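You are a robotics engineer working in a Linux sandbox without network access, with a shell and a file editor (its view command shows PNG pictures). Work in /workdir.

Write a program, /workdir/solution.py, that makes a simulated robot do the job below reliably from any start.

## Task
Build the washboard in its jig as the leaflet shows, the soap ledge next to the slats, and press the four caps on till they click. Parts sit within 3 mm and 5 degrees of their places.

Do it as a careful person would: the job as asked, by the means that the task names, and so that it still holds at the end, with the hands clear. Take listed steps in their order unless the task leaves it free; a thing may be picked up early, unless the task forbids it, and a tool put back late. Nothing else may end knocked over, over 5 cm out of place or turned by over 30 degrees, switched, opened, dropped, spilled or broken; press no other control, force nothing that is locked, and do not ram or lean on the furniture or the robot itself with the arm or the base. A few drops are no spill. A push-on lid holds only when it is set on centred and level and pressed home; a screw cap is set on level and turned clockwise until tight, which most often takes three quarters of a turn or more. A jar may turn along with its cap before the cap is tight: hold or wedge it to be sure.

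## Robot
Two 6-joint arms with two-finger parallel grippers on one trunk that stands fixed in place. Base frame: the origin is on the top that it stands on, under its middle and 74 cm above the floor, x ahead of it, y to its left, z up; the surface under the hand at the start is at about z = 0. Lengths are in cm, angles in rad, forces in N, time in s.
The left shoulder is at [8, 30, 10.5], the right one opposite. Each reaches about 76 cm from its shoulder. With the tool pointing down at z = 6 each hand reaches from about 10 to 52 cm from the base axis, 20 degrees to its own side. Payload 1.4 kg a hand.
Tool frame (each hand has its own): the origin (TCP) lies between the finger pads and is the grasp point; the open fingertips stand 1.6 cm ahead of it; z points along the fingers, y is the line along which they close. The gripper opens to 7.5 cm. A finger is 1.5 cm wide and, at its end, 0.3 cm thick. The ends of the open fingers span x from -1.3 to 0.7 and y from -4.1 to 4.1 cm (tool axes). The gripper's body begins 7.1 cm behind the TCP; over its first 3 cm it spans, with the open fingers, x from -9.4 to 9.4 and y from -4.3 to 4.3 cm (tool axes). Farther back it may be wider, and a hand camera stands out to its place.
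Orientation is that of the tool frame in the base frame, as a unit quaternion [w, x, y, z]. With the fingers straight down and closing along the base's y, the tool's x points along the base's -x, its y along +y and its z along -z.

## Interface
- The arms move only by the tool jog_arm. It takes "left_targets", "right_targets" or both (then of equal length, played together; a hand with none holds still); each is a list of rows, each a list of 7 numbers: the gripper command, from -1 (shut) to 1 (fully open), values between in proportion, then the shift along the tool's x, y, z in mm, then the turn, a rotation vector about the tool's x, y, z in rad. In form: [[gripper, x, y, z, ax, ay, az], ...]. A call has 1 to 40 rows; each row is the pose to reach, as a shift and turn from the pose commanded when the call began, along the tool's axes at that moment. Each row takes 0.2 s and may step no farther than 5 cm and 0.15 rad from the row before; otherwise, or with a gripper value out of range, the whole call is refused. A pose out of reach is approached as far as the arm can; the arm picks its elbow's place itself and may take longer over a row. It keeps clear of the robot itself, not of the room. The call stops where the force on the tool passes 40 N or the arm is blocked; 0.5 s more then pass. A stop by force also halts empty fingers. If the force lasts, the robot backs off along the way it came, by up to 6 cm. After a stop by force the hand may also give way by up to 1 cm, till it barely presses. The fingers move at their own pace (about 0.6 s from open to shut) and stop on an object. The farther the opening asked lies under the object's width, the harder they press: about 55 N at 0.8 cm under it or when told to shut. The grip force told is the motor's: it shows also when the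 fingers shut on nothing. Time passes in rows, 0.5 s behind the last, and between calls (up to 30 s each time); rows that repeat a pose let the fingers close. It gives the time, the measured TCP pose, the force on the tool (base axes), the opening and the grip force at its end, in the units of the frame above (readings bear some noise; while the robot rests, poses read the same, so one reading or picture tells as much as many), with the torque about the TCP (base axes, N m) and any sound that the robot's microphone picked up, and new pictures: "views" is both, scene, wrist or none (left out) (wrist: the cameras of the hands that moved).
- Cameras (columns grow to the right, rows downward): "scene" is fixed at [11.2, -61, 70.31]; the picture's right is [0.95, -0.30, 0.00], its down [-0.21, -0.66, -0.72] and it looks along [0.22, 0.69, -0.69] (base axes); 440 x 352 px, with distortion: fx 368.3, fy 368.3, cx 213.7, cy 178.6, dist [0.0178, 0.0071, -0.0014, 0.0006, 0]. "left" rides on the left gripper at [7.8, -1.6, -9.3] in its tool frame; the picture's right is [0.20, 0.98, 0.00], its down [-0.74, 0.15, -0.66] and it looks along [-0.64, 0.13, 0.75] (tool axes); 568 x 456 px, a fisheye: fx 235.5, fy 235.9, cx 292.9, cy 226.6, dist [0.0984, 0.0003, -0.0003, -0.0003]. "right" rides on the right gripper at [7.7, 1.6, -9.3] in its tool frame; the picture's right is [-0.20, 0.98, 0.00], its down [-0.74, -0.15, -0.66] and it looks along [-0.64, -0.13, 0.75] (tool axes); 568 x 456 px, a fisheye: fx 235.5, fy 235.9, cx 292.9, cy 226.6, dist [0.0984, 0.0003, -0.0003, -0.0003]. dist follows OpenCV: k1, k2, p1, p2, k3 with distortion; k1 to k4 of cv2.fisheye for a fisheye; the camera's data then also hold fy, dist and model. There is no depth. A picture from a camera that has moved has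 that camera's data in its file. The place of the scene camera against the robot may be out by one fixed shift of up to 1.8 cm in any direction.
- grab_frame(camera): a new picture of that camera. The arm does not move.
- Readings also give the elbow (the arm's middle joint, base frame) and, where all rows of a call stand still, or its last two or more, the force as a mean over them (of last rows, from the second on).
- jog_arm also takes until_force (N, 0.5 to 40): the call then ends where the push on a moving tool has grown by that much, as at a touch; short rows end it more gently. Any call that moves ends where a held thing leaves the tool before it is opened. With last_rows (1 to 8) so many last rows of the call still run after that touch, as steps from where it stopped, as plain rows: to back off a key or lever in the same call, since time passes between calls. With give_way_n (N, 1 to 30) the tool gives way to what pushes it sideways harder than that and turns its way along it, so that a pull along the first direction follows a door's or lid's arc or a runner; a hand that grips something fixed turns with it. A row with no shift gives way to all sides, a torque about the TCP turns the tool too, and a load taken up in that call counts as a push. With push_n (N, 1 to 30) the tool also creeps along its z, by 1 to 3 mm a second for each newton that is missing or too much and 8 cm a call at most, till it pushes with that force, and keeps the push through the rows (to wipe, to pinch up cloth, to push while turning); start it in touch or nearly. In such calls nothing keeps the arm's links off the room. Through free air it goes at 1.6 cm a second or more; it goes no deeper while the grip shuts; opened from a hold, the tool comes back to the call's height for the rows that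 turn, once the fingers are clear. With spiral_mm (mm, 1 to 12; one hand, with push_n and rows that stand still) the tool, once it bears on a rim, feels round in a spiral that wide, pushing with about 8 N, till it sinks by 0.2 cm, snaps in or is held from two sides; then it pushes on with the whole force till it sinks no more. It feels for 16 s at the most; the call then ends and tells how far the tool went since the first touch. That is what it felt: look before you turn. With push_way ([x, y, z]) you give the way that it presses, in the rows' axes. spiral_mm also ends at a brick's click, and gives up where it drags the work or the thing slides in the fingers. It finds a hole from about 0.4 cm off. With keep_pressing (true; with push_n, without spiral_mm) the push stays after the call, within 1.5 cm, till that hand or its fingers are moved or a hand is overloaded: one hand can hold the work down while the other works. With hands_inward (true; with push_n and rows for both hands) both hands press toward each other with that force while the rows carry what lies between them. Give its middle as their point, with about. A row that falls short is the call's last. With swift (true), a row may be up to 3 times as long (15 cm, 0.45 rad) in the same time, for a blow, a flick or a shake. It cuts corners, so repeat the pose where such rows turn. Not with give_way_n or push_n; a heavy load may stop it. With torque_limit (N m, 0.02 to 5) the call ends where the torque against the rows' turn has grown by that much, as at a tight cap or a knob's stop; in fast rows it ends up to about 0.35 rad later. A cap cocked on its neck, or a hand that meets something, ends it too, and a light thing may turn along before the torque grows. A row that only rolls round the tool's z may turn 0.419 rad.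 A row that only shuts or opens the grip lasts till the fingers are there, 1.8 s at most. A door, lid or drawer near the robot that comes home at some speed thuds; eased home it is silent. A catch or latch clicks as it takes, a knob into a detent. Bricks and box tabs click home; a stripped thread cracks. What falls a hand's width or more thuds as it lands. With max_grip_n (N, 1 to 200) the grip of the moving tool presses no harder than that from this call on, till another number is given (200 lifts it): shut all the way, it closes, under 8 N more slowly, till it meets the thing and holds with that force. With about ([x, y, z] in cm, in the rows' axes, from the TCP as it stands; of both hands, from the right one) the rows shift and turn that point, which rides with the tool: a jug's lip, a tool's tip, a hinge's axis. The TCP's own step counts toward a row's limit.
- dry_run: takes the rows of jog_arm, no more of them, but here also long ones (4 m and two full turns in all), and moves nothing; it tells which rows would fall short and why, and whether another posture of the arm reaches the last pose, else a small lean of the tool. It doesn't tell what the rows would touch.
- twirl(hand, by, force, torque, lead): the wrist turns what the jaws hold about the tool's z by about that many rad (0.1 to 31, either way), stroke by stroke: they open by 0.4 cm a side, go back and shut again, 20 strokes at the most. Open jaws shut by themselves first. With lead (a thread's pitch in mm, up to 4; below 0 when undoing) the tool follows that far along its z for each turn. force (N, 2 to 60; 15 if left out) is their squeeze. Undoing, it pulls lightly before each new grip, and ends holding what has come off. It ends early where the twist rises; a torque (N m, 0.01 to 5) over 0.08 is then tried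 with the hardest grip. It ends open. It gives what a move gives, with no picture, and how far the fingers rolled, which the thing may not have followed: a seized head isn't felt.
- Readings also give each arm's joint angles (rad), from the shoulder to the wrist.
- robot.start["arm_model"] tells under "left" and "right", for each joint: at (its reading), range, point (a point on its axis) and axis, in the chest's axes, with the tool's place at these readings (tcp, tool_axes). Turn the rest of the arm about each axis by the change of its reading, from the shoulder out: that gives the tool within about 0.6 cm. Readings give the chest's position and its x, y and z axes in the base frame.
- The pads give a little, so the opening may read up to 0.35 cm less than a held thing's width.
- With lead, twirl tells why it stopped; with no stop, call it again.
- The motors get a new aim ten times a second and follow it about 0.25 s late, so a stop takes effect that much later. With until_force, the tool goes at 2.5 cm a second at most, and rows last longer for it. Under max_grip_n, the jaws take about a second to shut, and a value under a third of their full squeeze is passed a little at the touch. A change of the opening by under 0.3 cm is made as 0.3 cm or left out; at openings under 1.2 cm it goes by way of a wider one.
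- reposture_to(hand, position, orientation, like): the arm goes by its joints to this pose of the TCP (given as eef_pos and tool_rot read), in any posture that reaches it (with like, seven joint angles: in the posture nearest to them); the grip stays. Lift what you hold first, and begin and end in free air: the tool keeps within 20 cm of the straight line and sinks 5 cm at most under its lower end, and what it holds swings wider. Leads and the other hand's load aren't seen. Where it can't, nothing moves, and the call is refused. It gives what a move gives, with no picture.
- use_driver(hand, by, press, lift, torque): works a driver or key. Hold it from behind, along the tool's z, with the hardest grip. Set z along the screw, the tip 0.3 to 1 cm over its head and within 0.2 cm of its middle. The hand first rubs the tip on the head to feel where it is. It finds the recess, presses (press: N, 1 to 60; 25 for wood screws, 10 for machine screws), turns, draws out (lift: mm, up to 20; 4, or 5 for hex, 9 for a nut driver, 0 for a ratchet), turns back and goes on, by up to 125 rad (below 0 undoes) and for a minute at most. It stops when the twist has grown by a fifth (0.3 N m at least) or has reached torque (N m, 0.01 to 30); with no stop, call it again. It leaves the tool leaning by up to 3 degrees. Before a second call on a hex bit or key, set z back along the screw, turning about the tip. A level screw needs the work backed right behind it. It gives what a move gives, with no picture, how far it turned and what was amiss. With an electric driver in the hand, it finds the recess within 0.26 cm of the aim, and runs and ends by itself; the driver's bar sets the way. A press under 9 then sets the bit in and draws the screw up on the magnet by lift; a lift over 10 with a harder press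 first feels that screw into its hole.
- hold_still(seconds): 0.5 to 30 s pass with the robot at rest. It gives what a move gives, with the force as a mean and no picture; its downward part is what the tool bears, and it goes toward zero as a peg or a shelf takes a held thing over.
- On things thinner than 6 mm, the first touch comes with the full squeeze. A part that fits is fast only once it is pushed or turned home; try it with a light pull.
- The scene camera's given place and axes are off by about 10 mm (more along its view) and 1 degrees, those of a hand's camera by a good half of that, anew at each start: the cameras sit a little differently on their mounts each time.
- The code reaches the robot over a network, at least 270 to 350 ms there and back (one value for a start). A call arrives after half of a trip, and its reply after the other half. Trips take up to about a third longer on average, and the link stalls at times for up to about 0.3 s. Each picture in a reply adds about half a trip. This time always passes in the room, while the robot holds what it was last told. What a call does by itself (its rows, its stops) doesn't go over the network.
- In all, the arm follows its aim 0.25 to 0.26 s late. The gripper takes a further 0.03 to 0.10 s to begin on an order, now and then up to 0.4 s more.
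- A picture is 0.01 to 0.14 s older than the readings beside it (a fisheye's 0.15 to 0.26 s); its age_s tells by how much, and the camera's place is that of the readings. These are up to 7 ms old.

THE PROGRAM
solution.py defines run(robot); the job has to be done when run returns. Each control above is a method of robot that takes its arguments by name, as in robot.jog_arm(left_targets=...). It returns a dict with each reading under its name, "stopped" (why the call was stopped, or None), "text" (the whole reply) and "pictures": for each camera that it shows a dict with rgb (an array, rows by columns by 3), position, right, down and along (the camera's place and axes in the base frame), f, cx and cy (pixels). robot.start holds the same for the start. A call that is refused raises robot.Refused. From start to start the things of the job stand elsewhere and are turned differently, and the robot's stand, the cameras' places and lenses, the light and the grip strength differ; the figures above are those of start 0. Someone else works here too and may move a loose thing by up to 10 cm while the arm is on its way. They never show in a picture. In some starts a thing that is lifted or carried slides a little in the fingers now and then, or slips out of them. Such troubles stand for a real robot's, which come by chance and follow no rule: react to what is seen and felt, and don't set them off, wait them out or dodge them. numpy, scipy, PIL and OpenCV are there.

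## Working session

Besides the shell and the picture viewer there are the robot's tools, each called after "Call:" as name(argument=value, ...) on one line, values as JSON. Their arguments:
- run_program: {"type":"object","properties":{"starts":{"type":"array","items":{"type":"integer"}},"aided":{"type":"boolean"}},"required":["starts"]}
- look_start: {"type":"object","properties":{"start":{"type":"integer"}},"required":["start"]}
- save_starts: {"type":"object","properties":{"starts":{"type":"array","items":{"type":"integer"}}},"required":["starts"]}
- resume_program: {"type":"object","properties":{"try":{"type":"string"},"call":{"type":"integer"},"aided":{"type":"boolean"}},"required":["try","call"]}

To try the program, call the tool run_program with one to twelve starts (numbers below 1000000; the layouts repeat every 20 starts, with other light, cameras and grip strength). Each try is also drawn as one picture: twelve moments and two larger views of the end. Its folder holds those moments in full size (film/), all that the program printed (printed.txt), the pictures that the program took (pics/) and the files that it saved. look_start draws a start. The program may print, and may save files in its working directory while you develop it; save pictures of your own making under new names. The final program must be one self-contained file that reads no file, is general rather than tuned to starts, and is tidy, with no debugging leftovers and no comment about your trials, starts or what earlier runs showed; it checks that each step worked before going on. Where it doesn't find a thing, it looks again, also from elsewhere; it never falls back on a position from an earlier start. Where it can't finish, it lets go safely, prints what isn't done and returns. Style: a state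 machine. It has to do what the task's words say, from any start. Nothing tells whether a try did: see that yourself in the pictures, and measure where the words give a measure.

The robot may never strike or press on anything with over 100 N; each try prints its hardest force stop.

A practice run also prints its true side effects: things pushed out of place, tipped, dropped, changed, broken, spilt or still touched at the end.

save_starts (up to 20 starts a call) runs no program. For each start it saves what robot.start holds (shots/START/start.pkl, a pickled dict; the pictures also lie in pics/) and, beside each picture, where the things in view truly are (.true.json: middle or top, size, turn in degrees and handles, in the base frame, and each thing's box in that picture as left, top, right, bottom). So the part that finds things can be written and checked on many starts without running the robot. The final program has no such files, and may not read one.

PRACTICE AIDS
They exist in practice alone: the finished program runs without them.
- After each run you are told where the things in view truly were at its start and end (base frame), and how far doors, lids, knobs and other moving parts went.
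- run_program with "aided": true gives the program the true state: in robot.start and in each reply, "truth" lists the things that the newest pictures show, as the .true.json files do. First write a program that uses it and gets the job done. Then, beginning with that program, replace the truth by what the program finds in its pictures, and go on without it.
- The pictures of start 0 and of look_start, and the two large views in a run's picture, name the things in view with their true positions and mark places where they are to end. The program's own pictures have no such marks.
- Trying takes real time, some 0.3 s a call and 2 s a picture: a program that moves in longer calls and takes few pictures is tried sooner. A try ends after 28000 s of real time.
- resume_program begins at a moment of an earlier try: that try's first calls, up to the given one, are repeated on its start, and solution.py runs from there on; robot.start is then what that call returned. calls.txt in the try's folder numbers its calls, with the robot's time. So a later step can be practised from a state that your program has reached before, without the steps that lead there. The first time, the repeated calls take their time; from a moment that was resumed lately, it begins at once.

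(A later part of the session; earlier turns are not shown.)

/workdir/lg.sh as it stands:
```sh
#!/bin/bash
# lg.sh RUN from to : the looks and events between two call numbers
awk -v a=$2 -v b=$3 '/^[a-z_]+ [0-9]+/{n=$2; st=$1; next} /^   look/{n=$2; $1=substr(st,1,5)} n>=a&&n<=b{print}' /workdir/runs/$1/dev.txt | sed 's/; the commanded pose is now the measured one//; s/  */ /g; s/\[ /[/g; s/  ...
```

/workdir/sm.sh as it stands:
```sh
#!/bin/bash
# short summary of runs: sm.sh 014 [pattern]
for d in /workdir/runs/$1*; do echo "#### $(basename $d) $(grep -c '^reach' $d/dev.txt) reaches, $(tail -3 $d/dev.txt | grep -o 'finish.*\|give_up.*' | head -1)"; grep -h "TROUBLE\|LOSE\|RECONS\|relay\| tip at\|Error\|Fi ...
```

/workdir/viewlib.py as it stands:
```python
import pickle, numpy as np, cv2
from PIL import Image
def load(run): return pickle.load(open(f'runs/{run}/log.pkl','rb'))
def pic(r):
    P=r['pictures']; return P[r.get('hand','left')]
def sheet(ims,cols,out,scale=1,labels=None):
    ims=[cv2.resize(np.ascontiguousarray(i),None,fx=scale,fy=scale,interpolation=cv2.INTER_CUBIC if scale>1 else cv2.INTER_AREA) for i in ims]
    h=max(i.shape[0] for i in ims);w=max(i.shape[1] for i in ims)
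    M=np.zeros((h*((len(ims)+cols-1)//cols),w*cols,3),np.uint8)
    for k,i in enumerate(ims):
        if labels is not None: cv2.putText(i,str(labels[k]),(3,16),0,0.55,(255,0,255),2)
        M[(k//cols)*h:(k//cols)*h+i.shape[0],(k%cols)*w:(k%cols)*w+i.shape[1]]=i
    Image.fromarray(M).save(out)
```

Call:
run_program(starts=[56,69,75,78,80,81,82,83])

```text
start 56: the program ran to its end; ended at 1362 s after 497 calls; force stops 0; side effects: none; picture: runs/046_start56/film.png
truly, at the start (base frame, cm): notched stile middle [31.9, 27.2, 3.3], turned -92.0 degrees; cover strip middle [32.1, 32.4, 2.1], turned -92.0 degrees; notched stile middle [28.7, 16.7, 3.3], turned 85.0 degrees; cover strip middle [31.7, 22.0, 2.1], turned -92.0 degrees; ribbed slat middle [21.2, -25.0, 2.4], turned -90.0 degrees; ribbed slat middle [25.6, -25.0, 2.4], turned -90.0 degrees; ribbed slat middle [30.0, -25.0, 2.4], turned -90.0 degrees; ribbed slat middle [34.4, -25.0, 2.4], turned -90.0 degrees; ribbed slat middle [38.8, -25.0, 2.4], turned -90.0 degrees; name board middle [45.1, -25.0, 2.4], turned -90.0 degrees; stud cap middle [22.8, -37.8, 1.6], turned 90.0 degrees; stud cap middle [27.8, -37.8, 1.6], turned 90.0 degrees; stud cap middle [32.8, -37.8, 1.6], turned 90.0 degrees; stud cap middle [36.5, -37.6, 1.6], turned -18.0 degrees; slat board middle [33.8, -28.0, 0.8], turned -90.0 degrees; stile board middle [31.8, 24.6, 0.8], turned -92.0 degrees
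truly, at the end (base frame, cm): notched stile middle [33.5, -9.3, 3.5], turned -90.0 degrees; cover strip middle [34.7, 5.3, 3.9], turned -90.0 degrees; notched stile middle [33.5, 5.3, 3.5], turned -90.0 degrees; cover strip middle [34.7, -9.4, 3.9], turned -90.0 degrees; ribbed slat middle [25.8, -2.0, 3.4], turned -90.0 degrees; ribbed slat middle [28.8, -1.9, 3.4], turned -90.0 degrees; ribbed slat middle [31.8, -1.9, 3.4], turned -90.0 degrees; ribbed slat middle [37.8, -1.9, 3.4], turned -90.0 degrees; ribbed slat middle [34.8, -1.9, 3.4], turned -90.0 degrees; name board middle [42.2, -2.0, 3.4], turned -90.0 degrees; stud cap middle [23.1, -9.3, 5.1], turned 90.0 degrees; stud cap middle [46.3, -9.3, 5.1], turned 88.0 degrees; stud cap middle [23.1, 5.3, 5.1], turned 92.0 degrees; stud cap middle [46.3, 5.3, 5.1], turned -20.0 degrees; slat board middle [33.8, -28.0, 0.8], turned -90.0 degrees; stile board middle [31.8, 24.6, 0.8], turned -92.0 degrees

start 69: the program ran to its end; ended at 1404 s after 504 calls; force stops 0; side effects: none; picture: runs/046_start69/film.png
truly, at the start (base frame, cm): notched stile middle [30.6, 29.9, 3.3], turned -88.0 degrees; cover strip middle [30.5, 35.1, 2.1], turned -88.0 degrees; notched stile middle [30.9, 19.5, 3.3], turned -88.0 degrees; cover strip middle [30.8, 24.7, 2.1], turned -88.0 degrees; ribbed slat middle [21.2, -20.0, 2.4], turned -90.0 degrees; ribbed slat middle [25.6, -20.0, 2.4], turned -90.0 degrees; ribbed slat middle [30.0, -20.0, 2.4], turned -90.0 degrees; ribbed slat middle [34.4, -20.0, 2.4], turned -90.0 degrees; ribbed slat middle [38.8, -20.0, 2.4], turned -90.0 degrees; name board middle [45.1, -20.0, 2.4], turned -90.0 degrees; stud cap middle [23.7, -31.6, 1.6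], turned -14.0 degrees; stud cap middle [27.8, -32.8, 1.6], turned 90.0 degrees; stud cap middle [32.8, -32.8, 1.6], turned 90.0 degrees; stud cap middle [37.8, -34.8, 1.6], turned 147.0 degrees; stile board middle [30.7, 27.3, 0.8], turned -88.0 degrees; slat board middle [33.8, -23.0, 0.8], turned -90.0 degrees
truly, at the end (base frame, cm): notched stile middle [33.5, 10.4, 3.5], turned -90.0 degrees; cover strip middle [34.8, -4.4, 3.9], turned -90.0 degrees; notched stile middle [33.6, -4.3, 3.5], turned -90.0 degrees; cover strip middle [34.6, 10.4, 3.9], turned -90.0 degrees; ribbed slat middle [25.8, 3.1, 3.4], turned -90.0 degrees; ribbed slat middle [28.8, 3.1, 3.4], turned -90.0 degrees; ribbed slat middle [34.8, 3.1, 3.4], turned -90.0 degrees; ribbed slat middle [37.8, 3.1, 3.4], turned -90.0 degrees; ribbed slat middle [31.8, 3.1, 3.4], turned -90.0 degrees; name board middle [42.3, 3.1, 3.4], turned -90.0 degrees; stud cap middle [46.3, 10.4, 5.1], turned -15.0 degrees; stud cap middle [46.4, -4.3, 5.1], turned 90.0 degrees; stud cap middle [23.1, 10.3, 5.1], turned 148.0 degrees; stile board middle [30.7, 27.3, 0.8], turned -88.0 degrees; slat board middle [33.8, -23.0, 0.8], turned -90.0 degrees; teal t-shirt middle [27.2, -59.9, 3.5], its own corners (two of the hem, then the upper outer ends) [[29.7, -65.9, 0.1], [24.9, -60.8, 0.1], [28.3, -49.3, 0.1], [31.1, -57.5, 0.1]], the middle of its top edge [29.3, -58.3, 7.7], 17% lying open

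start 75: the program ran to its end; ended at 1501 s after 524 calls; force stops 0; side effects: none; picture: runs/046_start75/film.png
truly, at the start (base frame, cm): notched stile middle [36.3, 31.3, 3.3], turned -78.0 degrees; cover strip middle [35.2, 36.4, 2.1], turned -78.0 degrees; notched stile middle [33.2, 20.4, 3.3], turned -77.0 degrees; cover strip middle [37.3, 26.2, 2.1], turned -78.0 degrees; ribbed slat middle [26.2, -20.0, 2.4], turned -90.0 degrees; ribbed slat middle [30.6, -20.0, 2.4], turned -90.0 degrees; ribbed slat middle [35.0, -20.0, 2.4], turned -90.0 degrees; ribbed slat middle [39.4, -20.0, 2.4], turned -90.0 degrees; ribbed slat middle [43.8, -20.0, 2.4], turned -90.0 degrees; name board middle [50.1, -20.0, 2.4], turned -90.0 degrees; stud cap middle [27.8, -32.8, 1.6], turned 90.0 degrees; stud cap middle [33.9, -32.2, 1.6], turned 58.0 degrees; stud cap middle [39.2, -31.8, 1.6], turned -32.0 degrees; stud cap middle [42.8, -32.8, 1.6], turned 90.0 degrees; stile board middle [36.8, 28.7, 0.8], turned -78.0 degrees; slat board middle [38.8, -23.0, 0.8], turned -90.0 degrees
truly, at the end (base frame, cm): notched stile middle [38.6, -4.3, 3.5], turned -90.0 degrees; cover strip middle [39.8, 10.3, 3.9], turned -90.0 degrees; notched stile middle [38.5, 10.3, 3.5], turned -90.0 degrees; cover strip middle [39.8, -4.3, 3.9], turned -90.0 degrees; ribbed slat middle [30.9, 3.0, 3.4], turned -90.0 degrees; ribbed slat middle [33.8, 3.0, 3.4], turned -90.0 degrees; ribbed slat middle [42.8, 3.0, 3.4], turned -90.0 degrees; ribbed slat middle [39.8, 3.0, 3.4], turned -90.0 degrees; ribbed slat middle [36.8, 3.0, 3.4], turned -90.0 degrees; name board middle [47.3, 3.0, 3.4], turned -90.0 degrees; stud cap middle [51.3, 10.3, 5.1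], turned 88.0 degrees; stud cap middle [28.2, -4.3, 5.1], turned 57.0 degrees; stud cap middle [51.4, -4.3, 5.1], turned -36.0 degrees; stud cap middle [28.1, 10.3, 5.1], turned 89.0 degrees; stile board middle [36.8, 28.7, 0.8], turned -78.0 degrees; slat board middle [38.8, -23.0, 0.8], turned -90.0 degrees

start 78: the program ran to its end; ended at 1253 s after 448 calls; force stops 0; side effects: none; picture: runs/046_start78/film.png
truly, at the start (base frame, cm): notched stile middle [27.3, 32.5, 3.3], turned -88.0 degrees; cover strip middle [27.1, 37.7, 2.1], turned -88.0 degrees; notched stile middle [27.6, 22.2, 3.3], turned -88.0 degrees; cover strip middle [27.4, 27.4, 2.1], turned -88.0 degrees; ribbed slat middle [16.2, -20.0, 2.4], turned -90.0 degrees; ribbed slat middle [20.6, -20.0, 2.4], turned -90.0 degrees; ribbed slat middle [25.0, -20.0, 2.4], turned -90.0 degrees; ribbed slat middle [29.4, -20.0, 2.4], turned -90.0 degrees; ribbed slat middle [33.8, -20.0, 2.4], turned -90.0 degrees; name board middle [40.1, -20.0, 2.4], turned -90.0 degrees; stud cap middle [17.8, -32.8, 1.6], turned 90.0 degrees; stud cap middle [22.8, -32.8, 1.6], turned 90.0 degrees; stud cap middle [27.8, -32.8, 1.6], turned 90.0 degrees; stud cap middle [31.9, -32.0, 1.6], turned -95.0 degrees; stile board middle [27.4, 29.9, 0.8], turned -88.0 degrees; slat board middle [28.8, -23.0, 0.8], turned -90.0 degrees
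truly, at the end (base frame, cm): notched stile middle [28.5, 10.3, 3.5], turned -90.0 degrees; cover strip middle [29.8, -4.4, 3.9], turned -90.0 degrees; notched stile middle [28.5, -4.3, 3.5], turned -90.0 degrees; cover strip middle [29.7, 10.3, 3.9], turned -90.0 degrees; ribbed slat middle [23.9, 3.0, 3.4], turned -90.0 degrees; ribbed slat middle [20.8, 3.0, 3.4], turned -90.0 degrees; ribbed slat middle [26.8, 3.0, 3.4], turned -90.0 degrees; ribbed slat middle [29.8, 3.1, 3.4], turned -90.0 degrees; ribbed slat middle [32.9, 3.1, 3.4], turned -90.0 degrees; name board middle [37.3, 3.0, 3.4], turned -90.0 degrees; stud cap middle [41.3, -4.3, 5.1], turned 76.0 degrees; stud cap middle [41.3, 10.3, 5.1], turned 74.0 degrees; stud cap middle [18.1, 10.3, 5.1], turned -95.0 degrees; stile board middle [27.4, 29.9, 0.8], turned -88.0 degrees; slat board middle [28.8, -23.0, 0.8], turned -90.0 degrees; teal t-shirt middle [22.2, -59.9, 3.5], its own corners (two of the hem, then the upper outer ends) [[24.7, -65.9, 0.1], [19.9, -60.8, 0.1], [23.3, -49.3, 0.1], [26.1, -57.5, 0.1]], the middle of its top edge [24.3, -58.3, 7.7], 17% lying open

start 80: the program ran to its end; ended at 1449 s after 526 calls; force stops 0; side effects: none; picture: runs/046_start80/film.png
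truly, at the start (base frame, cm): notched stile middle [33.6, 33.1, 3.3], turned -87.0 degrees; cover strip middle [38.1, 37.3, 2.1], turned -88.0 degrees; notched stile middle [38.7, 21.7, 3.3], turned -88.0 degrees; cover strip middle [38.5, 26.9, 2.1], turned -88.0 degrees; ribbed slat middle [26.2, -20.0, 2.4], turned -90.0 degrees; ribbed slat middle [30.6, -20.0, 2.4], turned -90.0 degrees; ribbed slat middle [35.0, -20.0, 2.4], turned -90.0 degrees; ribbed slat middle [39.4, -20.0, 2.4], turned -90.0 degrees; ribbed slat middle [43.8, -20.0, 2.4], turned -90.0 degrees; name board middle [50.1, -20.0, 2.4], turned -90.0 degrees; stud cap middle [27.8, -32.8, 1.6], turned 90.0 degrees; stud cap middle [32.8, -32.8, 1.6], turned 90.0 degrees; stud cap middle [41.0, -33.9, 1.6], turned 92.0 degrees; stud cap middle [44.9, -32.8, 1.6], turned 86.0 degrees; stile board middle [38.4, 29.5, 0.8], turned -88.0 degrees; slat board middle [38.8, -23.0, 0.8], turned -90.0 degrees
truly, at the end (base frame, cm): notched stile middle [38.6, 10.3, 3.5], turned -90.0 degrees; cover strip middle [39.8, -4.4, 3.9], turned -90.0 degrees; notched stile middle [38.6, -4.3, 3.5], turned -90.0 degrees; cover strip middle [39.8, 10.3, 3.9], turned -90.0 degrees; ribbed slat middle [30.9, 3.0, 3.4], turned -90.0 degrees; ribbed slat middle [33.9, 3.1, 3.4], turned -90.0 degrees; ribbed slat middle [42.9, 3.1, 3.4], turned -90.0 degrees; ribbed slat middle [39.9, 3.1, 3.4], turned -90.0 degrees; ribbed slat middle [36.9, 3.1, 3.4], turned -90.0 degrees; name board middle [47.3, 3.0, 3.4], turned -90.0 degrees; stud cap middle [51.4, 10.3, 5.1], turned 90.0 degrees; stud cap middle [28.2, -4.3, 5.1], turned 98.0 degrees; stud cap middle [28.2, 10.4, 5.1], turned 92.0 degrees; stud cap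 middle [51.4, -4.3, 5.1], turned 86.0 degrees; stile board middle [38.4, 29.5, 0.8], turned -88.0 degrees; slat board middle [38.8, -23.0, 0.8], turned -90.0 degrees

start 81: the program ran to its end; ended at 1772 s after 620 calls; force stops 0; side effects: none; picture: runs/046_start81/film.png
truly, at the start (base frame, cm): notched stile middle [36.2, 20.9, 3.3], turned -93.0 degrees; cover strip middle [36.5, 26.0, 2.1], turned -93.0 degrees; notched stile middle [35.6, 10.5, 3.3], turned -93.0 degrees; cover strip middle [35.9, 15.7, 2.1], turned -93.0 degrees; ribbed slat middle [25.5, -28.9, 2.4], turned -93.0 degrees; ribbed slat middle [29.9, -29.1, 2.4], turned -93.0 degrees; ribbed slat middle [34.3, -29.4, 2.4], turned -93.0 degrees; ribbed slat middle [38.7, -29.6, 2.4], turned -93.0 degrees; ribbed slat middle [43.1, -29.8, 2.4], turned -93.0 degrees; name board middle [49.4, -30.2, 2.4], turned -93.0 degrees; stud cap middle [26.5, -41.8, 1.6], turned 87.0 degrees; stud cap middle [31.5, -42.0, 1.6], turned 87.0 degrees; stud cap middle [35.5, -41.2, 1.6], turned -38.0 degrees; stud cap middle [44.3, -49.6, 0.9], turned 143.0 degrees; stile board middle [36.1, 18.3, 0.8], turned -93.0 degrees; teal t-shirt middle [32.2, -69.9, 3.5], its own corners (two of the hem, then the upper outer ends) [[34.7, -75.9, 0.1], [29.9, -70.8, 0.1], [33.3, -59.3, 0.1], [36.1, -67.5, 0.1]], the middle of its top edge [34.3, -68.3, 7.7], 17% lying open
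truly, at the end (base frame, cm): notched stile middle [38.5, 0.3, 3.5], turned -90.0 degrees; cover strip middle [39.6, 0.4, 3.9], turned -90.0 degrees; notched stile middle [38.5, -14.3, 3.5], turned -90.0 degrees; cover strip middle [39.7, -14.4, 3.9], turned -90.0 degrees; ribbed slat middle [30.8, -7.0, 3.4], turned -90.0 degrees; ribbed slat middle [33.8, -6.9, 3.4], turned -90.0 degrees; ribbed slat middle [42.8, -6.9, 3.4], turned -90.0 degrees; ribbed slat middle [39.8, -7.0, 3.4], turned -90.0 degrees; ribbed slat middle [36.8, -6.9, 3.4], turned -90.0 degrees; name board middle [47.2, -6.9, 3.4], turned -90.0 degrees; stud cap middle [10.3, -33.4, 0.9], turned 80.0 degrees; stud cap middle [28.1, 0.3, 5.1], turned -23.0 degrees; stud cap middle [51.3, 0.3, 5.1], turned -4.0 degrees; stud cap middle [51.3, -14.3, 5.1], turned 88.0 degrees; slat board middle [37.7, -32.5, 0.8], turned -93.0 degrees; stile board middle [36.1, 18.3, 0.8], turned -93.0 degrees

start 82: the program ran to its end; ended at 1839 s after 653 calls; force stops 0; side effects: none; picture: runs/046_start82/film.png
truly, at the start (base frame, cm): notched stile middle [27.5, 23.7, 3.3], turned 86.0 degrees; cover strip middle [36.9, 28.7, 2.1], turned -90.0 degrees; notched stile middle [36.9, 13.1, 3.3], turned -90.0 degrees; cover strip middle [36.9, 18.3, 2.1], turned -90.0 degrees; ribbed slat middle [26.2, -30.0, 2.4], turned -90.0 degrees; ribbed slat middle [30.6, -30.0, 2.4], turned -90.0 degrees; ribbed slat middle [35.0, -30.0, 2.4], turned -90.0 degrees; ribbed slat middle [39.4, -30.0, 2.4], turned -90.0 degrees; ribbed slat middle [43.8, -30.0, 2.4], turned -90.0 degrees; name board middle [50.1, -30.0, 2.4], turned -90.0 degrees; stud cap middle [27.8, -42.8,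 1.6], turned 90.0 degrees; stud cap middle [32.8, -42.8, 1.6], turned 90.0 degrees; stud cap middle [37.8, -42.8, 1.6], turned 90.0 degrees; stud cap middle [42.8, -42.8, 1.6], turned 90.0 degrees; slat board middle [38.8, -33.0, 0.8], turned -90.0 degrees; stile board middle [36.9, 20.9, 0.8], turned -90.0 degrees
truly, at the end (base frame, cm): notched stile middle [38.5, 0.3, 3.5], turned -90.0 degrees; cover strip middle [39.8, 0.2, 3.9], turned -90.0 degrees; notched stile middle [38.5, -14.3, 3.5], turned -90.0 degrees; cover strip middle [39.6, -14.3, 3.9], turned -90.0 degrees; ribbed slat middle [30.8, -7.0, 3.4], turned -90.0 degrees; ribbed slat middle [36.8, -7.0, 3.4], turned -90.0 degrees; ribbed slat middle [42.8, -7.0, 3.4], turned -90.0 degrees; ribbed slat middle [39.8, -7.0, 3.4], turned -90.0 degrees; ribbed slat middle [33.8, -7.0, 3.4], turned -90.0 degrees; name board middle [47.2, -7.0, 3.4], turned -90.0 degrees; stud cap middle [28.1, -14.3, 5.1], turned 89.0 degrees; stud cap middle [28.1, 0.3, 5.1], turned 86.0 degrees; stud cap middle [51.3, -14.3, 5.1], turned 87.0 degrees; stud cap middle [51.3, 0.3, 5.1], turned 88.0 degrees; slat board middle [38.8, -33.1, 0.8], turned -90.0 degrees; stile board middle [36.9, 20.9, 0.8], turned -90.0 degrees

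start 83: the program ran to its end; ended at 1348 s after 490 calls; force stops 0; side effects: none; picture: runs/046_start83/film.png
truly, at the start (base frame, cm): notched stile middle [35.5, 28.6, 3.3], turned -88.0 degrees; cover strip middle [35.4, 33.8, 2.1], turned -88.0 degrees; notched stile middle [35.9, 18.2, 3.3], turned -88.0 degrees; cover strip middle [35.7, 23.4, 2.1], turned -88.0 degrees; ribbed slat middle [25.8, -24.8, 2.4], turned -91.0 degrees; ribbed slat middle [30.2, -24.8, 2.4], turned -91.0 degrees; ribbed slat middle [34.6, -24.9, 2.4], turned -91.0 degrees; ribbed slat middle [39.0, -25.0, 2.4], turned -91.0 degrees; ribbed slat middle [43.4, -25.0, 2.4], turned -91.0 degrees; name board middle [49.7, -25.1, 2.4], turned -91.0 degrees; stud cap middle [28.4, -36.3, 1.6], turned -147.0 degrees; stud cap middle [32.2, -37.7, 1.6], turned 89.0 degrees; stud cap middle [37.2, -37.7, 1.6], turned 89.0 degrees; stud cap middle [44.4, -38.9, 1.6], turned 22.0 degrees; slat board middle [38.4, -28.0, 0.8], turned -91.0 degrees; stile board middle [35.6, 26.0, 0.8], turned -88.0 degrees
truly, at the end (base frame, cm): notched stile middle [38.6, 5.3, 3.5], turned -90.0 degrees; cover strip middle [39.8, 5.3, 3.9], turned -90.0 degrees; notched stile middle [38.6, -9.3, 3.5], turned -90.0 degrees; cover strip middle [39.8, -9.4, 3.9], turned -90.0 degrees; ribbed slat middle [30.9, -2.0, 3.4], turned -90.0 degrees; ribbed slat middle [39.9, -2.0, 3.4], turned -90.0 degrees; ribbed slat middle [42.9, -2.0, 3.4], turned -90.0 degrees; ribbed slat middle [36.8, -2.0, 3.4], turned -90.0 degrees; ribbed slat middle [33.9, -2.0, 3.4], turned -90.0 degrees; name board middle [47.3, -2.0, 3.4], turned -90.0 degrees; stud cap middle [51.4, 5.3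, 5.1], turned -147.0 degrees; stud cap middle [28.2, -9.3, 5.1], turned 89.0 degrees; stud cap middle [28.2, 5.3, 5.1], turned 89.0 degrees; stud cap middle [51.4, -9.3, 5.1], turned 26.0 degrees; stile board middle [35.6, 26.0, 0.8], turned -88.0 degrees; slat board middle [38.3, -27.9, 0.8], turned -91.0 degrees
```

```bash
cd /workdir; W=150 ./sm.sh 046 40; cat runs/046_start81/printed.txt
```

```text
#### 046_start56 16 reaches, finish 496 cpu 225
1 == the left stile left relay at [ 28.9 16. 1.6 -0.2 0.1 174.4] cost 1.5 grip [ 5.7 0. 1.8 0. 0. 180. ] t 149.4
1 RECONSIDER name board [ 44.9 -25.9 1.6 2.5 0.1 -90.6] n330 s0.75
1 RECONSIDER slat [ 38.6 -25.8 1.6 -0.8 0.1 -90.7] n155 s0.71
1 TROUBLE the right strip, carry: stopped in row 6 (left hand): the held thing left the tool
1 LOSE strip [32. 21.4 7. 1. 0.8 -2.8] n108 s0.79
1 TROUBLE The washboard is built.
#### 046_start69 16 reaches, finish 503 cpu 225
1 RECONSIDER stile [30.7 29.9 1.6 1.9 -0.1 1.9] n390 s0.72
1 LOSE strip [30.5 35.1 1.5 -0.1 -0. 1.9] n37 s0.21
1 RECONSIDER slat [ 39.2 -20. 1.6 -1.1 0.2 -89.8] n163 s0.74
1 TROUBLE slat 3, carry: stopped in row 10 (right hand): the held thing left the tool
1 LOSE slat [ 37.6 -15.5 7.1 -1.5 0.1 -89.7] n166 s0.70
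1 RECONSIDER slat [ 21.6 -20.1 1.7 -0.2 -0.9 -89.9] n182 s0.78
1 RECONSIDER strip [30.5 35.1 1.6 -0. -0.2 2.1] n181 s0.75
1 == the far left cap right relay at [ 24.2 -31.6 1.5 0. 0.1 0.8] cost 1.1 grip [ 0.1 0.1 1.2 -0. -0. 30. ] t 1013.7
1 TROUBLE The washboard is built.
#### 046_start75 15 reaches, finish 523 cpu 254
1 LOSE name board [ 50. -20.4 1.6 -0.2 0.4 -91.1] n36 s0.24
1 LOSE slat board [ 38.5 -23.1 0. 0. -0. -1.1] n105 s0.20
1 LOSE name board [ 49.5 -20.2 3.4 11.6 10.4 -86.4] n49 s0.21
1 LOSE cap [ 35. -24.8 4.2 -0. 0. -29.9] n26 s0.24
1 LOSE slat [ 48.1 -12.9 2. 0.3 3.2 -74.4] n111 s0.24
1 LOSE cap [ 48.7 -10.1 3.9 -3.3 90. 127.9] n24 s0.13
1 RECONSIDER slat [ 26.1 -19.3 1.7 -0.4 0.1 -91.3] n187 s0.69
1 == the far left cap right relay at [ 27.4 -32.7 1.5 -0. 0. 0.1] cost 1.0 grip [ 0.1 0. 1.2 -0. 0. -0. ] t 1070.8
1 TROUBLE The washboard is built.
#### 046_start78 14 reaches, finish 447 cpu 190
1 RECONSIDER stile [28.4 22. 1.6 -0.3 0.1 1.4] n444 s0.76
1 TROUBLE The washboard is built.
#### 046_start80 17 reaches, finish 525 cpu 224
1 TROUBLE the left stile, carry: stopped in row 7 (left hand): the held thing left the tool
1 LOSE stile [36.7 16.2 5.8 0.2 -0.2 0.2] n326 s0.66
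1 TROUBLE the left stile, carry: stopped in row 5 (left hand): the held thing left the tool
1 LOSE stile [35.7 16.7 5.5 0.4 0.7 1.1] n339 s0.62
1 == the far left cap right relay at [ 27.1 -32.7 1.5 -0. -0. -0.1] cost 0.9 grip [ 0.1 0. 1.2 0. 0. 15. ] t 1047.4
1 TROUBLE The washboard is built.
#### 046_start81 17 reaches, give_up 619 
1 TROUBLE slat 1, check: the part does not sit
1 LOSE cap [ 30.6 -42.3 1.5 0.1 -0.5 44.4] n25 s0.15
1 LOSE cap [ 25.6 -42. 1.5 0.4 0.5 0.7] n27 s0.03
1 == the near left cap right tip at [ 32.1 -41.6 1.5 180. -0.1 0.9] cost 1.7 grip [ 0.2 -0.8 -1. -179.9 -35. -74.1] t 1116.8
1 LOSE cap [ 36.1 -25.9 1.8 -100.6 -15.5 2.8] n41 s0.57
1 RECONSIDER cap [ 35.8 -26.1 1.7 -2.4 89.9 87.1] n31 s0.81
1 == the near left cap right tip at [ 35.8 -26.1 1.7 -2.4 89.9 87.1] cost 1.0 grip [ -1.2 -0. 0.4 -0. -74.9 0. ] t 1191.9
1 LOSE cap [ 35.9 -25.9 2. 0.3 22.6 90.1] n46 s0.56
1 == the far right cap right tip at [ 43.5 -50. 1. 0.6 89.7 57.4] cost 1.3 grip [ -1.1 0. 0.6 0. -64.7 -0. ] t 1383.6
1 LOSE cap [ 36.1 -26. 1.9 -0. 29.7 59.7] n40 s0.58
1 LOSE cap [ 9.3 -33.3 0.9 11.3 90. 68.8] n0 s0.00
1 TROUBLE the near right cap, choose: no part can be gripped as it seems to lie
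1 LOSE cap [ 9.6 -33.5 1. 2.7 90. -178.6] n33 s0.65
1 TROUBLE the near right cap, choose: no part can be gripped as it seems to lie
1 LOSE cap [ 9.7 -33.5 1. -8.2 90. 168.6] n30 s0.64
1 TROUBLE the near right cap, choose: no part can be gripped as it seems to lie
1 LOSE cap [ 9.6 -33.5 1. 1.1 90. -176.9] n31 s0.71
1 TROUBLE the near right cap, choose: no part can be gripped as it seems to lie
1 LOSE cap [ 9.5 -33.7 1. -5.6 90. 177.3] n26 s0.51
1 TROUBLE the near right cap, choose: no part can be gripped as it seems to lie
1 LOSE cap [ 9.7 -33.5 1. 3.9 90. -175.5] n30 s0.74
1 TROUBLE the near right cap, choose: no part can be gripped as it seems to lie
1 LOSE cap [ 9.1 -33.5 1. 10.3 90. -112.2] n13 s0.55
1 TROUBLE the near right cap, choose: no part can be gripped as it seems to lie
1 TROUBLE No cap is to be found.
1 TROUBLE Not done: the near right cap
#### 046_start82 19 reaches, finish 652 cpu 305
1 == the left stile left relay at [ 28.5 23.3 1.7 -0.3 -0.1 175. ] cost 1.8 grip [ 2.9 0. 1.9 -0. -8. 180. ] t 168.3
1 TROUBLE slat 2, carry: stopped in row 8 (right hand): the held thing left the tool
1 LOSE slat [ 39.9 -22.3 6.5 -0.2 0. -90.8] n123 s0.61
1 LOSE slat [40.6 -7.7 2.6 -0. 0. 89.1] n88 s0.26
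1 LOSE slat [ 41.1 -7.6 3.6 -127.8 -1. -91. ] n169 s0.58
1 TROUBLE slat 2, choose: no part can be gripped as it seems to lie
1 == the right strip left relay at [38. 17.8 1.6 0.2 0.1 -0.5] cost 0.6 grip [-4.1 0. 1.9 -0. -8. -0. ] t 978.9
1 TROUBLE the far right cap, align: the part does not get over its seat
1 TROUBLE the far right cap, press: the cap did not click
1 TROUBLE The washboard is built.
#### 046_start83 15 reaches, finish 489 cpu 205
1 RECONSIDER stile [36.3 18.1 1.6 -0.3 -0.1 1.9] n331 s0.69
1 RECONSIDER name board [ 50.3 -25.2 1.6 1.9 0. -90.2] n309 s0.78
1 == the far left cap right relay at [ 29.2 -36.5 1.4 -0.1 0.3 -0.4] cost 0.9 grip [0.1 0. 1.2 0. 0. 0. ] t 938.5
1 TROUBLE The washboard is built.
```

```bash
cd /workdir && grep -n -v "^   look\|^[a-z]* [0-9]" runs/046_start81/dev.txt | sed 's/  */ /g' | cut -c1-150 | sed -n 20,90p; ls runs/046_start81/film
```

```text
95:== the name board right seat at [ 48.7 -30.5 1.6 0.5 -0.1 -93.2] cost 1.0 grip [ 1.6 -2. 2.7 -0. -8. 180. ] t 264.3
119:== slat 1 right seat at [ 33.6 -29.6 1.6 -0.2 0.1 86.5] cost 0.7 grip [-1.6 0. 2.7 0. -8. 0. ] t 347.6
141: TROUBLE slat 1, check: the part does not sit
145:== slat 1 right seat at [42.3 -7.3 2.5 -0.1 3.1 89.5] cost 1.0 grip [ -1.8 -0. 2.7 -0. -16. 0. ] t 431.2
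165:== slat 2 right seat at [ 38. -29.9 1.6 -0.7 -0. 86.6] cost 0.7 grip [-1.6 0. 2.7 0. -8. 0. ] t 489.1
189:== slat 3 right seat at [ 42.4 -30.2 1.5 -0. -0.1 86.6] cost 0.6 grip [-1.6 0. 2.7 0. -8. 0. ] t 567.1
212:== slat 4 right seat at [ 29.1 -29.4 1.6 -0.1 -0. 86.5] cost 0.7 grip [-1.6 0. 2.7 -0. -8. 0. ] t 640.3
236:== slat 5 right seat at [ 24.7 -29.1 1.6 0.1 -0.2 86.5] cost 1.0 grip [-1.6 -0. 2.7 -0. -8. 0. ] t 716.9
264:== the right strip right seat at [35.5 15.4 1.5 0.3 -0.1 -4.4] cost 2.2 grip [ -4.7 0. 2. 0. -30. 0. ] t 806.0
290:== the left strip left seat at [36.3 25.9 1.5 -0.2 0. -3.9] cost 2.1 grip [ -1.6 0. 2. -0. -24. -0. ] t 899.5
319:== the far left cap right seat at [ 34.7 -41.7 1.5 -0.2 0.1 1.9] cost 1.8 grip [ -0.5 -0.5 1.3 -0. -30. 45. ] t 991.2
340: !! 397 None snap
345:== the near left cap right seat at [ 30.6 -42.3 1.5 0.1 -0.5 44.4] cost 0.6 grip [-0.1 -0. 1.3 0. -8. -0. ] t 1097.3
347: LOSE cap [ 30.6 -42.3 1.5 0.1 -0.5 44.4] n25 s0.15
349: found cap [ 32.2 -41.6 1.5 -180. -0. 0.1] n34 s0.85
352:== the near left cap right seat at [ 25.6 -42. 1.5 0.4 0.5 0.7] cost 0.8 grip [ 0.1 -0.1 1.2 0. -0. -45. ] t 1102.9
354: LOSE cap [ 25.6 -42. 1.5 0.4 0.5 0.7] n27 s0.03
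360: found cap [ 9.4 -33.4 1. -177.9 90. -118.5] n22 s0.56
363:== the near left cap right tip at [ 32.1 -41.6 1.5 180. -0.1 0.9] cost 1.7 grip [ 0.2 -0.8 -1. -179.9 -35. -74.1] t 1116.8
382: LOSE cap [ 36.1 -25.9 1.8 -100.6 -15.5 2.8] n41 s0.57
384: found cap [ 35.8 -25.2 1.4 0. -0. 174.4] n35 s0.54
387:== the near left cap right seat at [ 35.8 -25.2 1.4 0. -0. 174.4] cost 0.6 grip [ 0.1 0.1 1.3 0. -8. -120. ] t 1184.3
390: RECONSIDER cap [ 35.8 -26.1 1.7 -2.4 89.9 87.1] n31 s0.81
393:== the near left cap right tip at [ 35.8 -26.1 1.7 -2.4 89.9 87.1] cost 1.0 grip [ -1.2 -0. 0.4 -0. -74.9 0. ] t 1191.9
412: LOSE cap [ 35.9 -25.9 2. 0.3 22.6 90.1] n46 s0.56
414: found cap [ 36.1 -26.4 1.5 0.1 0. -0.9] n38 s0.78
417:== the near left cap right seat at [ 36.1 -26.4 1.5 0.1 0. -0.9] cost 0.6 grip [-0.1 -0.1 1.3 0. -8. 60. ] t 1257.7
443: !! 494 None snap
448:== the far right cap right tip at [ 43.5 -50. 1. 0.6 89.7 57.4] cost 1.3 grip [ -1.1 0. 0.6 0. -64.7 -0. ] t 1383.6
466: LOSE cap [ 36.1 -26. 1.9 -0. 29.7 59.7] n40 s0.58
468: found cap [ 36.1 -25.8 1.5 0.1 -0. -0.7] n41 s0.80
471:== the far right cap right seat at [ 36.1 -25.8 1.5 0.1 -0. -0.7] cost 1.0 grip [ -0.3 -0.2 1.3 -0. -16. 30. ] t 1443.8
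487: !! 541 None snap
492: LOSE cap [ 9.3 -33.3 0.9 11.3 90. 68.8] n0 s0.00
493: TROUBLE the near right cap, choose: no part can be gripped as it seems to lie
499: found cap [ 9.6 -33.5 1. 2.7 90. -178.6] n33 s0.65
502: LOSE cap [ 9.6 -33.5 1. 2.7 90. -178.6] n33 s0.65
503: TROUBLE the near right cap, choose: no part can be gripped as it seems to lie
509: found cap [ 9.7 -33.5 1. -8.2 90. 168.6] n30 s0.64
512: LOSE cap [ 9.7 -33.5 1. -8.2 90. 168.6] n30 s0.64
513: TROUBLE the near right cap, choose: no part can be gripped as it seems to lie
523: found cap [ 9.6 -33.5 1. 1.1 90. -176.9] n31 s0.71
526: LOSE cap [ 9.6 -33.5 1. 1.1 90. -176.9] n31 s0.71
527: TROUBLE the near right cap, choose: no part can be gripped as it seems to lie
533: found cap [ 9.5 -33.7 1. -5.6 90. 177.3] n26 s0.51
536: LOSE cap [ 9.5 -33.7 1. -5.6 90. 177.3] n26 s0.51
537: TROUBLE the near right cap, choose: no part can be gripped as it seems to lie
555: WEAK slat n63 s0.18
572: found cap [ 9.7 -33.5 1. 3.9 90. -175.5] n30 s0.74
575: LOSE cap [ 9.7 -33.5 1. 3.9 90. -175.5] n30 s0.74
576: TROUBLE the near right cap, choose: no part can be gripped as it seems to lie
594: found cap [ 9.1 -33.5 1. 10.3 90. -112.2] n13 s0.55
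597: LOSE cap [ 9.1 -33.5 1. 10.3 90. -112.2] n13 s0.55
598: TROUBLE the near right cap, choose: no part can be gripped as it seems to lie
615: TROUBLE No cap is to be found.
616:give_up 619 
617: TROUBLE Not done: the near right cap
00_0s.png
01_52s.png
02_118s.png
03_175s.png
04_264s.png
05_422s.png
06_594s.png
07_918s.png
08_1077s.png
09_1265s.png
10_1570s.png
11_1772s.png
```

View /workdir/runs/046_start81/film.png

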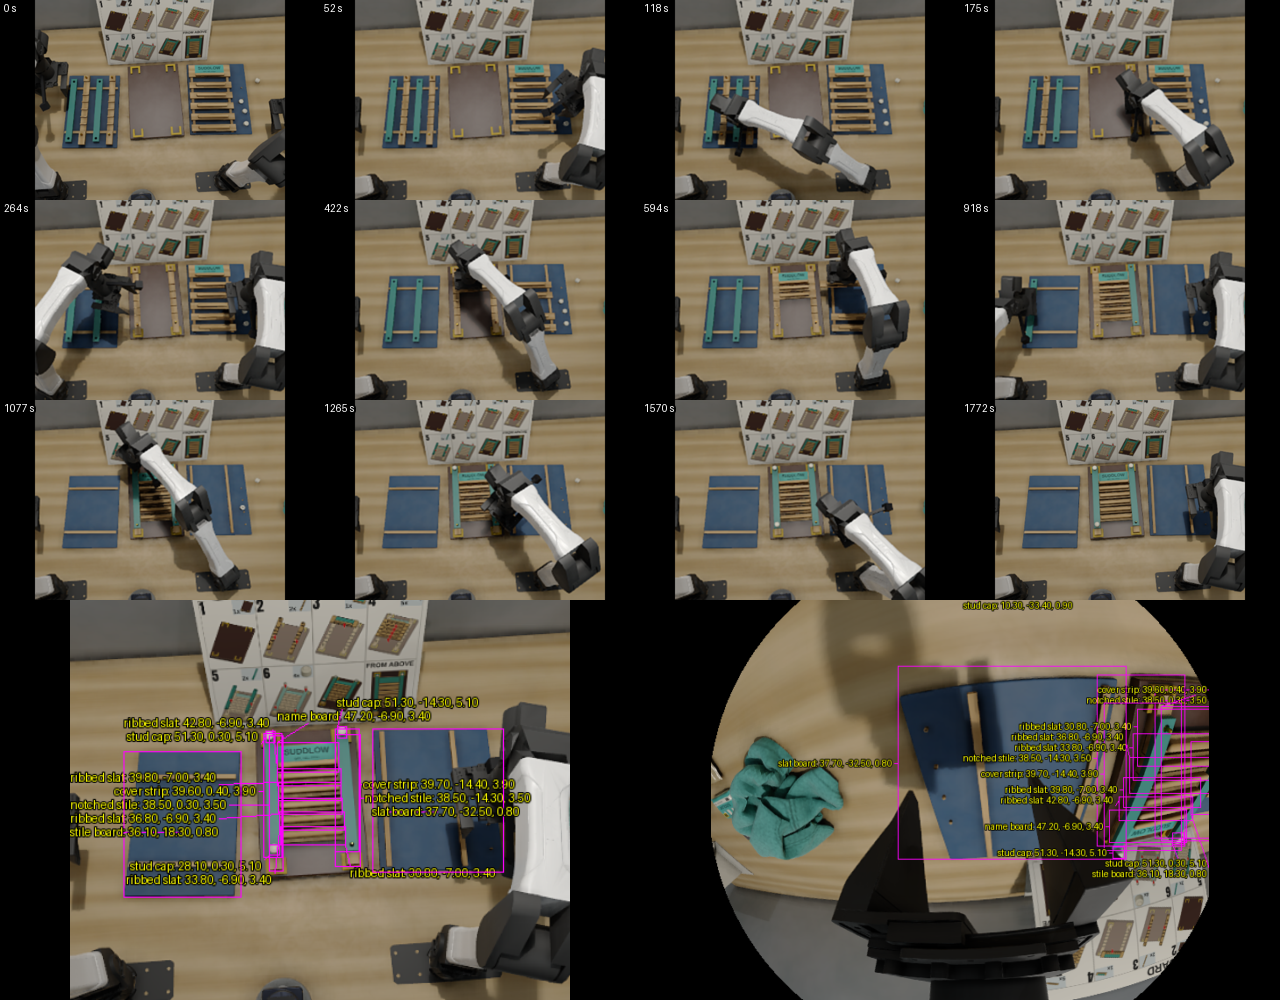

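```bash
cd /workdir && W=170 ./lg.sh 046_start81 366 410; sed -n 366,384p runs/046_start81/calls.txt | cut -c1-200; cat ov.py | head -30; cat q2.py
```

```text
check 366 l strip n158 s.73 off [-0. .11 .02 -.12 .08 -.05] j118 s.76
inspe 368 l
== the far left cap right seat at [34.7 -41.7 1.5 -.2 .1 1.9] cost 1.8 grip [-.5 -.5 1.3 -0. -30. 45.] t 991.2
exami 371 r cap n26 s.82 off [10.32 1.85 9.7 5.56 -24.14 19.25] j261 s.74
reach 374 r cap n49 s.67 off [1.34 -.05 1.43 .1 .48 .08] j70 s.57
reach 376 r cap n48 s.61 off [.16 .1 .03 -.3 -.03 -.08] j62 s.52
reach 378 r cap n48 s.58 off [.24 .06 .03 -.18 .11 .28] j65 s.50
carry 381 r cap n42 s.53 off [-17.81 -40.66 -2.6 3.68 -2.54 -.08] G [-.06 -.03 .03 3.37 -3.28 .03] j58 s.37
carry 384 r cap n27 s.62 off [-.12 -.08 2.2 .44 -.1 -0.] G [.09 .11 .25 3.97 -3.88 .03] j134 s.58
align 386 r cap n27 s.63 off [.01 .07 1.41 .14 -.13 -0.] G [.09 .11 .25 3.97 -3.88 .03] j132 s.49
lower 389 r cap n30 s.55 off [.34 .19 .99 .92 -1.24 -.01] G [.09 .11 .25 3.97 -3.88 .03] j131 s.54
align 391 r cap n26 s.61 off [-.06 -.01 1.48 .01 -.09 -0.] G [.36 .32 .12 3.97 -3.88 .03] j128 s.50
lower 394 r cap n31 s.55 off [.07 0. .2 -.03 -0. 0.] G [.36 .32 .12 3.97 -3.88 .03] j132 s.57
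 !! 397 None snap
== the near left cap right seat at [30.6 -42.3 1.5 .1 -.5 44.4] cost .6 grip [-.1 -0. 1.3 0. -8. -0.] t 1097.3
 LOSE cap [30.6 -42.3 1.5 .1 -.5 44.4] n25 s.15
exami 403 r
 found cap [32.2 -41.6 1.5 -180. -0. .1] n34 s.85
== the near left cap right seat at [25.6 -42. 1.5 .4 .5 .7] cost .8 grip [.1 -.1 1.2 0. -0. -45.] t 1102.9
 LOSE cap [25.6 -42. 1.5 .4 .5 .7] n27 s.03
exami 405 r
find 408 r
 found cap [9.4 -33.4 1. -177.9 90. -118.5] n22 s.56
== the near left cap right tip at [32.1 -41.6 1.5 180. -.1 .9] cost 1.7 grip [.2 -.8 -1. -179.9 -35. -74.1] t 1116.8
exami 410 r cap n32 s.86 off [2.31 -1.68 8.8 -9.21 14.81 37.86] j122 s.73
366 985.2 s grab_frame
367 991.2 s jog_arm
368 991.5 s grab_frame
369 997.8 s jog_arm
370 1001.6 s jog_arm
371 1002.0 s grab_frame
372 1007.3 s jog_arm
373 1011.6 s jog_arm
374 1011.9 s grab_frame
375 1016.9 s jog_arm
376 1017.2 s grab_frame
377 1021.8 s jog_arm
378 1022.1 s grab_frame
379 1029.0 s jog_arm
380 1031.1 s jog_arm
381 1031.4 s grab_frame
382 1041.4 s jog_arm
383 1043.0 s jog_arm
384 1043.4 s grab_frame
import sys,glob
from viewlib import *
run='runs/'+sys.argv[1]
ns=[a for a in sys.argv[2:] if a[0]!='s']
ims=[np.array(Image.open(f'{run}/ov/{int(n):03d}.jpg')) for n in ns]
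sheet(ims,2 if len(ims)<=4 else 3,'v/a.png',1 if len(ims)<=4 else 0.7,labels=ns)
import pickle,sys
from dv import *
run=sys.argv[1];L=pickle.load(open(f'runs/{run}/log.pkl','rb'))
for n in map(int,sys.argv[2:]):
    nm,kw,r=L[n]
    if nm!='jog_arm': continue
    h='right' if 'right_targets' in kw else 'left'
    print(n,r[h+'_eef_pos'],r[h+'_contact_force'],r[h+'_wrist_torque'],r[h+'_joint angles'],r[h+'_elbow'],np.round(kw[h+'_targets'][-1],2))
    print('   ',[l for l in r['text'].split('\n') if not l.startswith(('left_','right_','chest','t:'))])
```

```bash
cd /workdir && python ov.py 046_start81 371 374 376 378 381 384 && python q2.py 046_start81 372 373 375 377 379 380 382 | cut -c1-250
```

```text
372 [35.3, -42.23, 7.03] [1.7, -0.7, 0.3] [0.0, 0.01, 0.05] [-0.532, 0.075, 0.0, 1.972, 0.93, 1.065, -1.353] [9.41, -32.0, 36.79] [  1.   105.29  22.12  51.87   0.12  -0.4    0.34]
    ["right joints allow a turn about the tool's z of: [3.665, -0.698]"]
373 [35.27, -42.19, 4.91] [1.5, -0.9, -0.2] [0.01, 0.02, 0.03] [-0.534, 0.093, 0.0, 2.044, 0.84, 1.059, -1.353] [9.79, -32.21, 36.79] [-0.15 10.1   1.16 17.33 -0.    0.    0.  ]
    ["right joints allow a turn about the tool's z of: [3.665, -0.698]"]
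375 [35.14, -42.45, 3.1] [-0.6, -0.4, 0.5] [0.03, -0.01, 0.04] [-0.538, 0.113, 0.0, 2.094, 0.764, 1.068, -1.354] [10.29, -32.61, 36.7] [-0.15 12.07  0.95 15.47  0.    0.01  0.  ]
    ["right joints allow a turn about the tool's z of: [3.665, -0.698]"]
377 [35.12, -42.35, 3.16] [4.2, -3.0, -0.1] [0.06, 0.05, 0.03] [-0.538, 0.112, 0.0, 2.094, 0.766, 1.065, -1.361] [10.29, -32.49, 36.72] [-0.15  0.21  1.19  0.2  -0.   -0.   -0.  ]
    ["right joints allow a turn about the tool's z of: [3.665, -0.524]"]
379 [35.24, -42.51, 3.18] [-0.2, 0.4, -0.4] [-0.03, 0.02, -0.01] [-0.539, 0.113, 0.0, 2.094, 0.761, 1.066, -1.365] [10.29, -32.49, 36.72] [-1.  0.  0. -0. -0. -0. -0.]
    ["right joints allow a turn about the tool's z of: [3.665, -0.524]"]
380 [34.83, -42.3, 3.9] [0.4, 0.2, -4.2] [-0.04, -0.08, 0.01] [-0.539, 0.108, 0.0, 2.065, 0.822, 1.068, -1.365] [10.2, -32.5, 36.81] [ -1.    -8.13  -3.23 -13.62   0.01   0.    -0.01]
    ["right joints allow a turn about the tool's z of: [3.665, -0.524]"]
382 [50.96, 0.81, 10.14] [11.3, 8.0, 3.6] [-0.09, 0.07, -0.12] [0.588, 0.862, 0.0, 0.724, 1.051, 1.48, -0.195] [24.31, -17.7, 27.68] [  -1.   -404.87  163.44  156.48   -0.02    0.01    0.06]
    ["right joints allow a turn about the tool's z of: [2.269, -1.92]"]
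```

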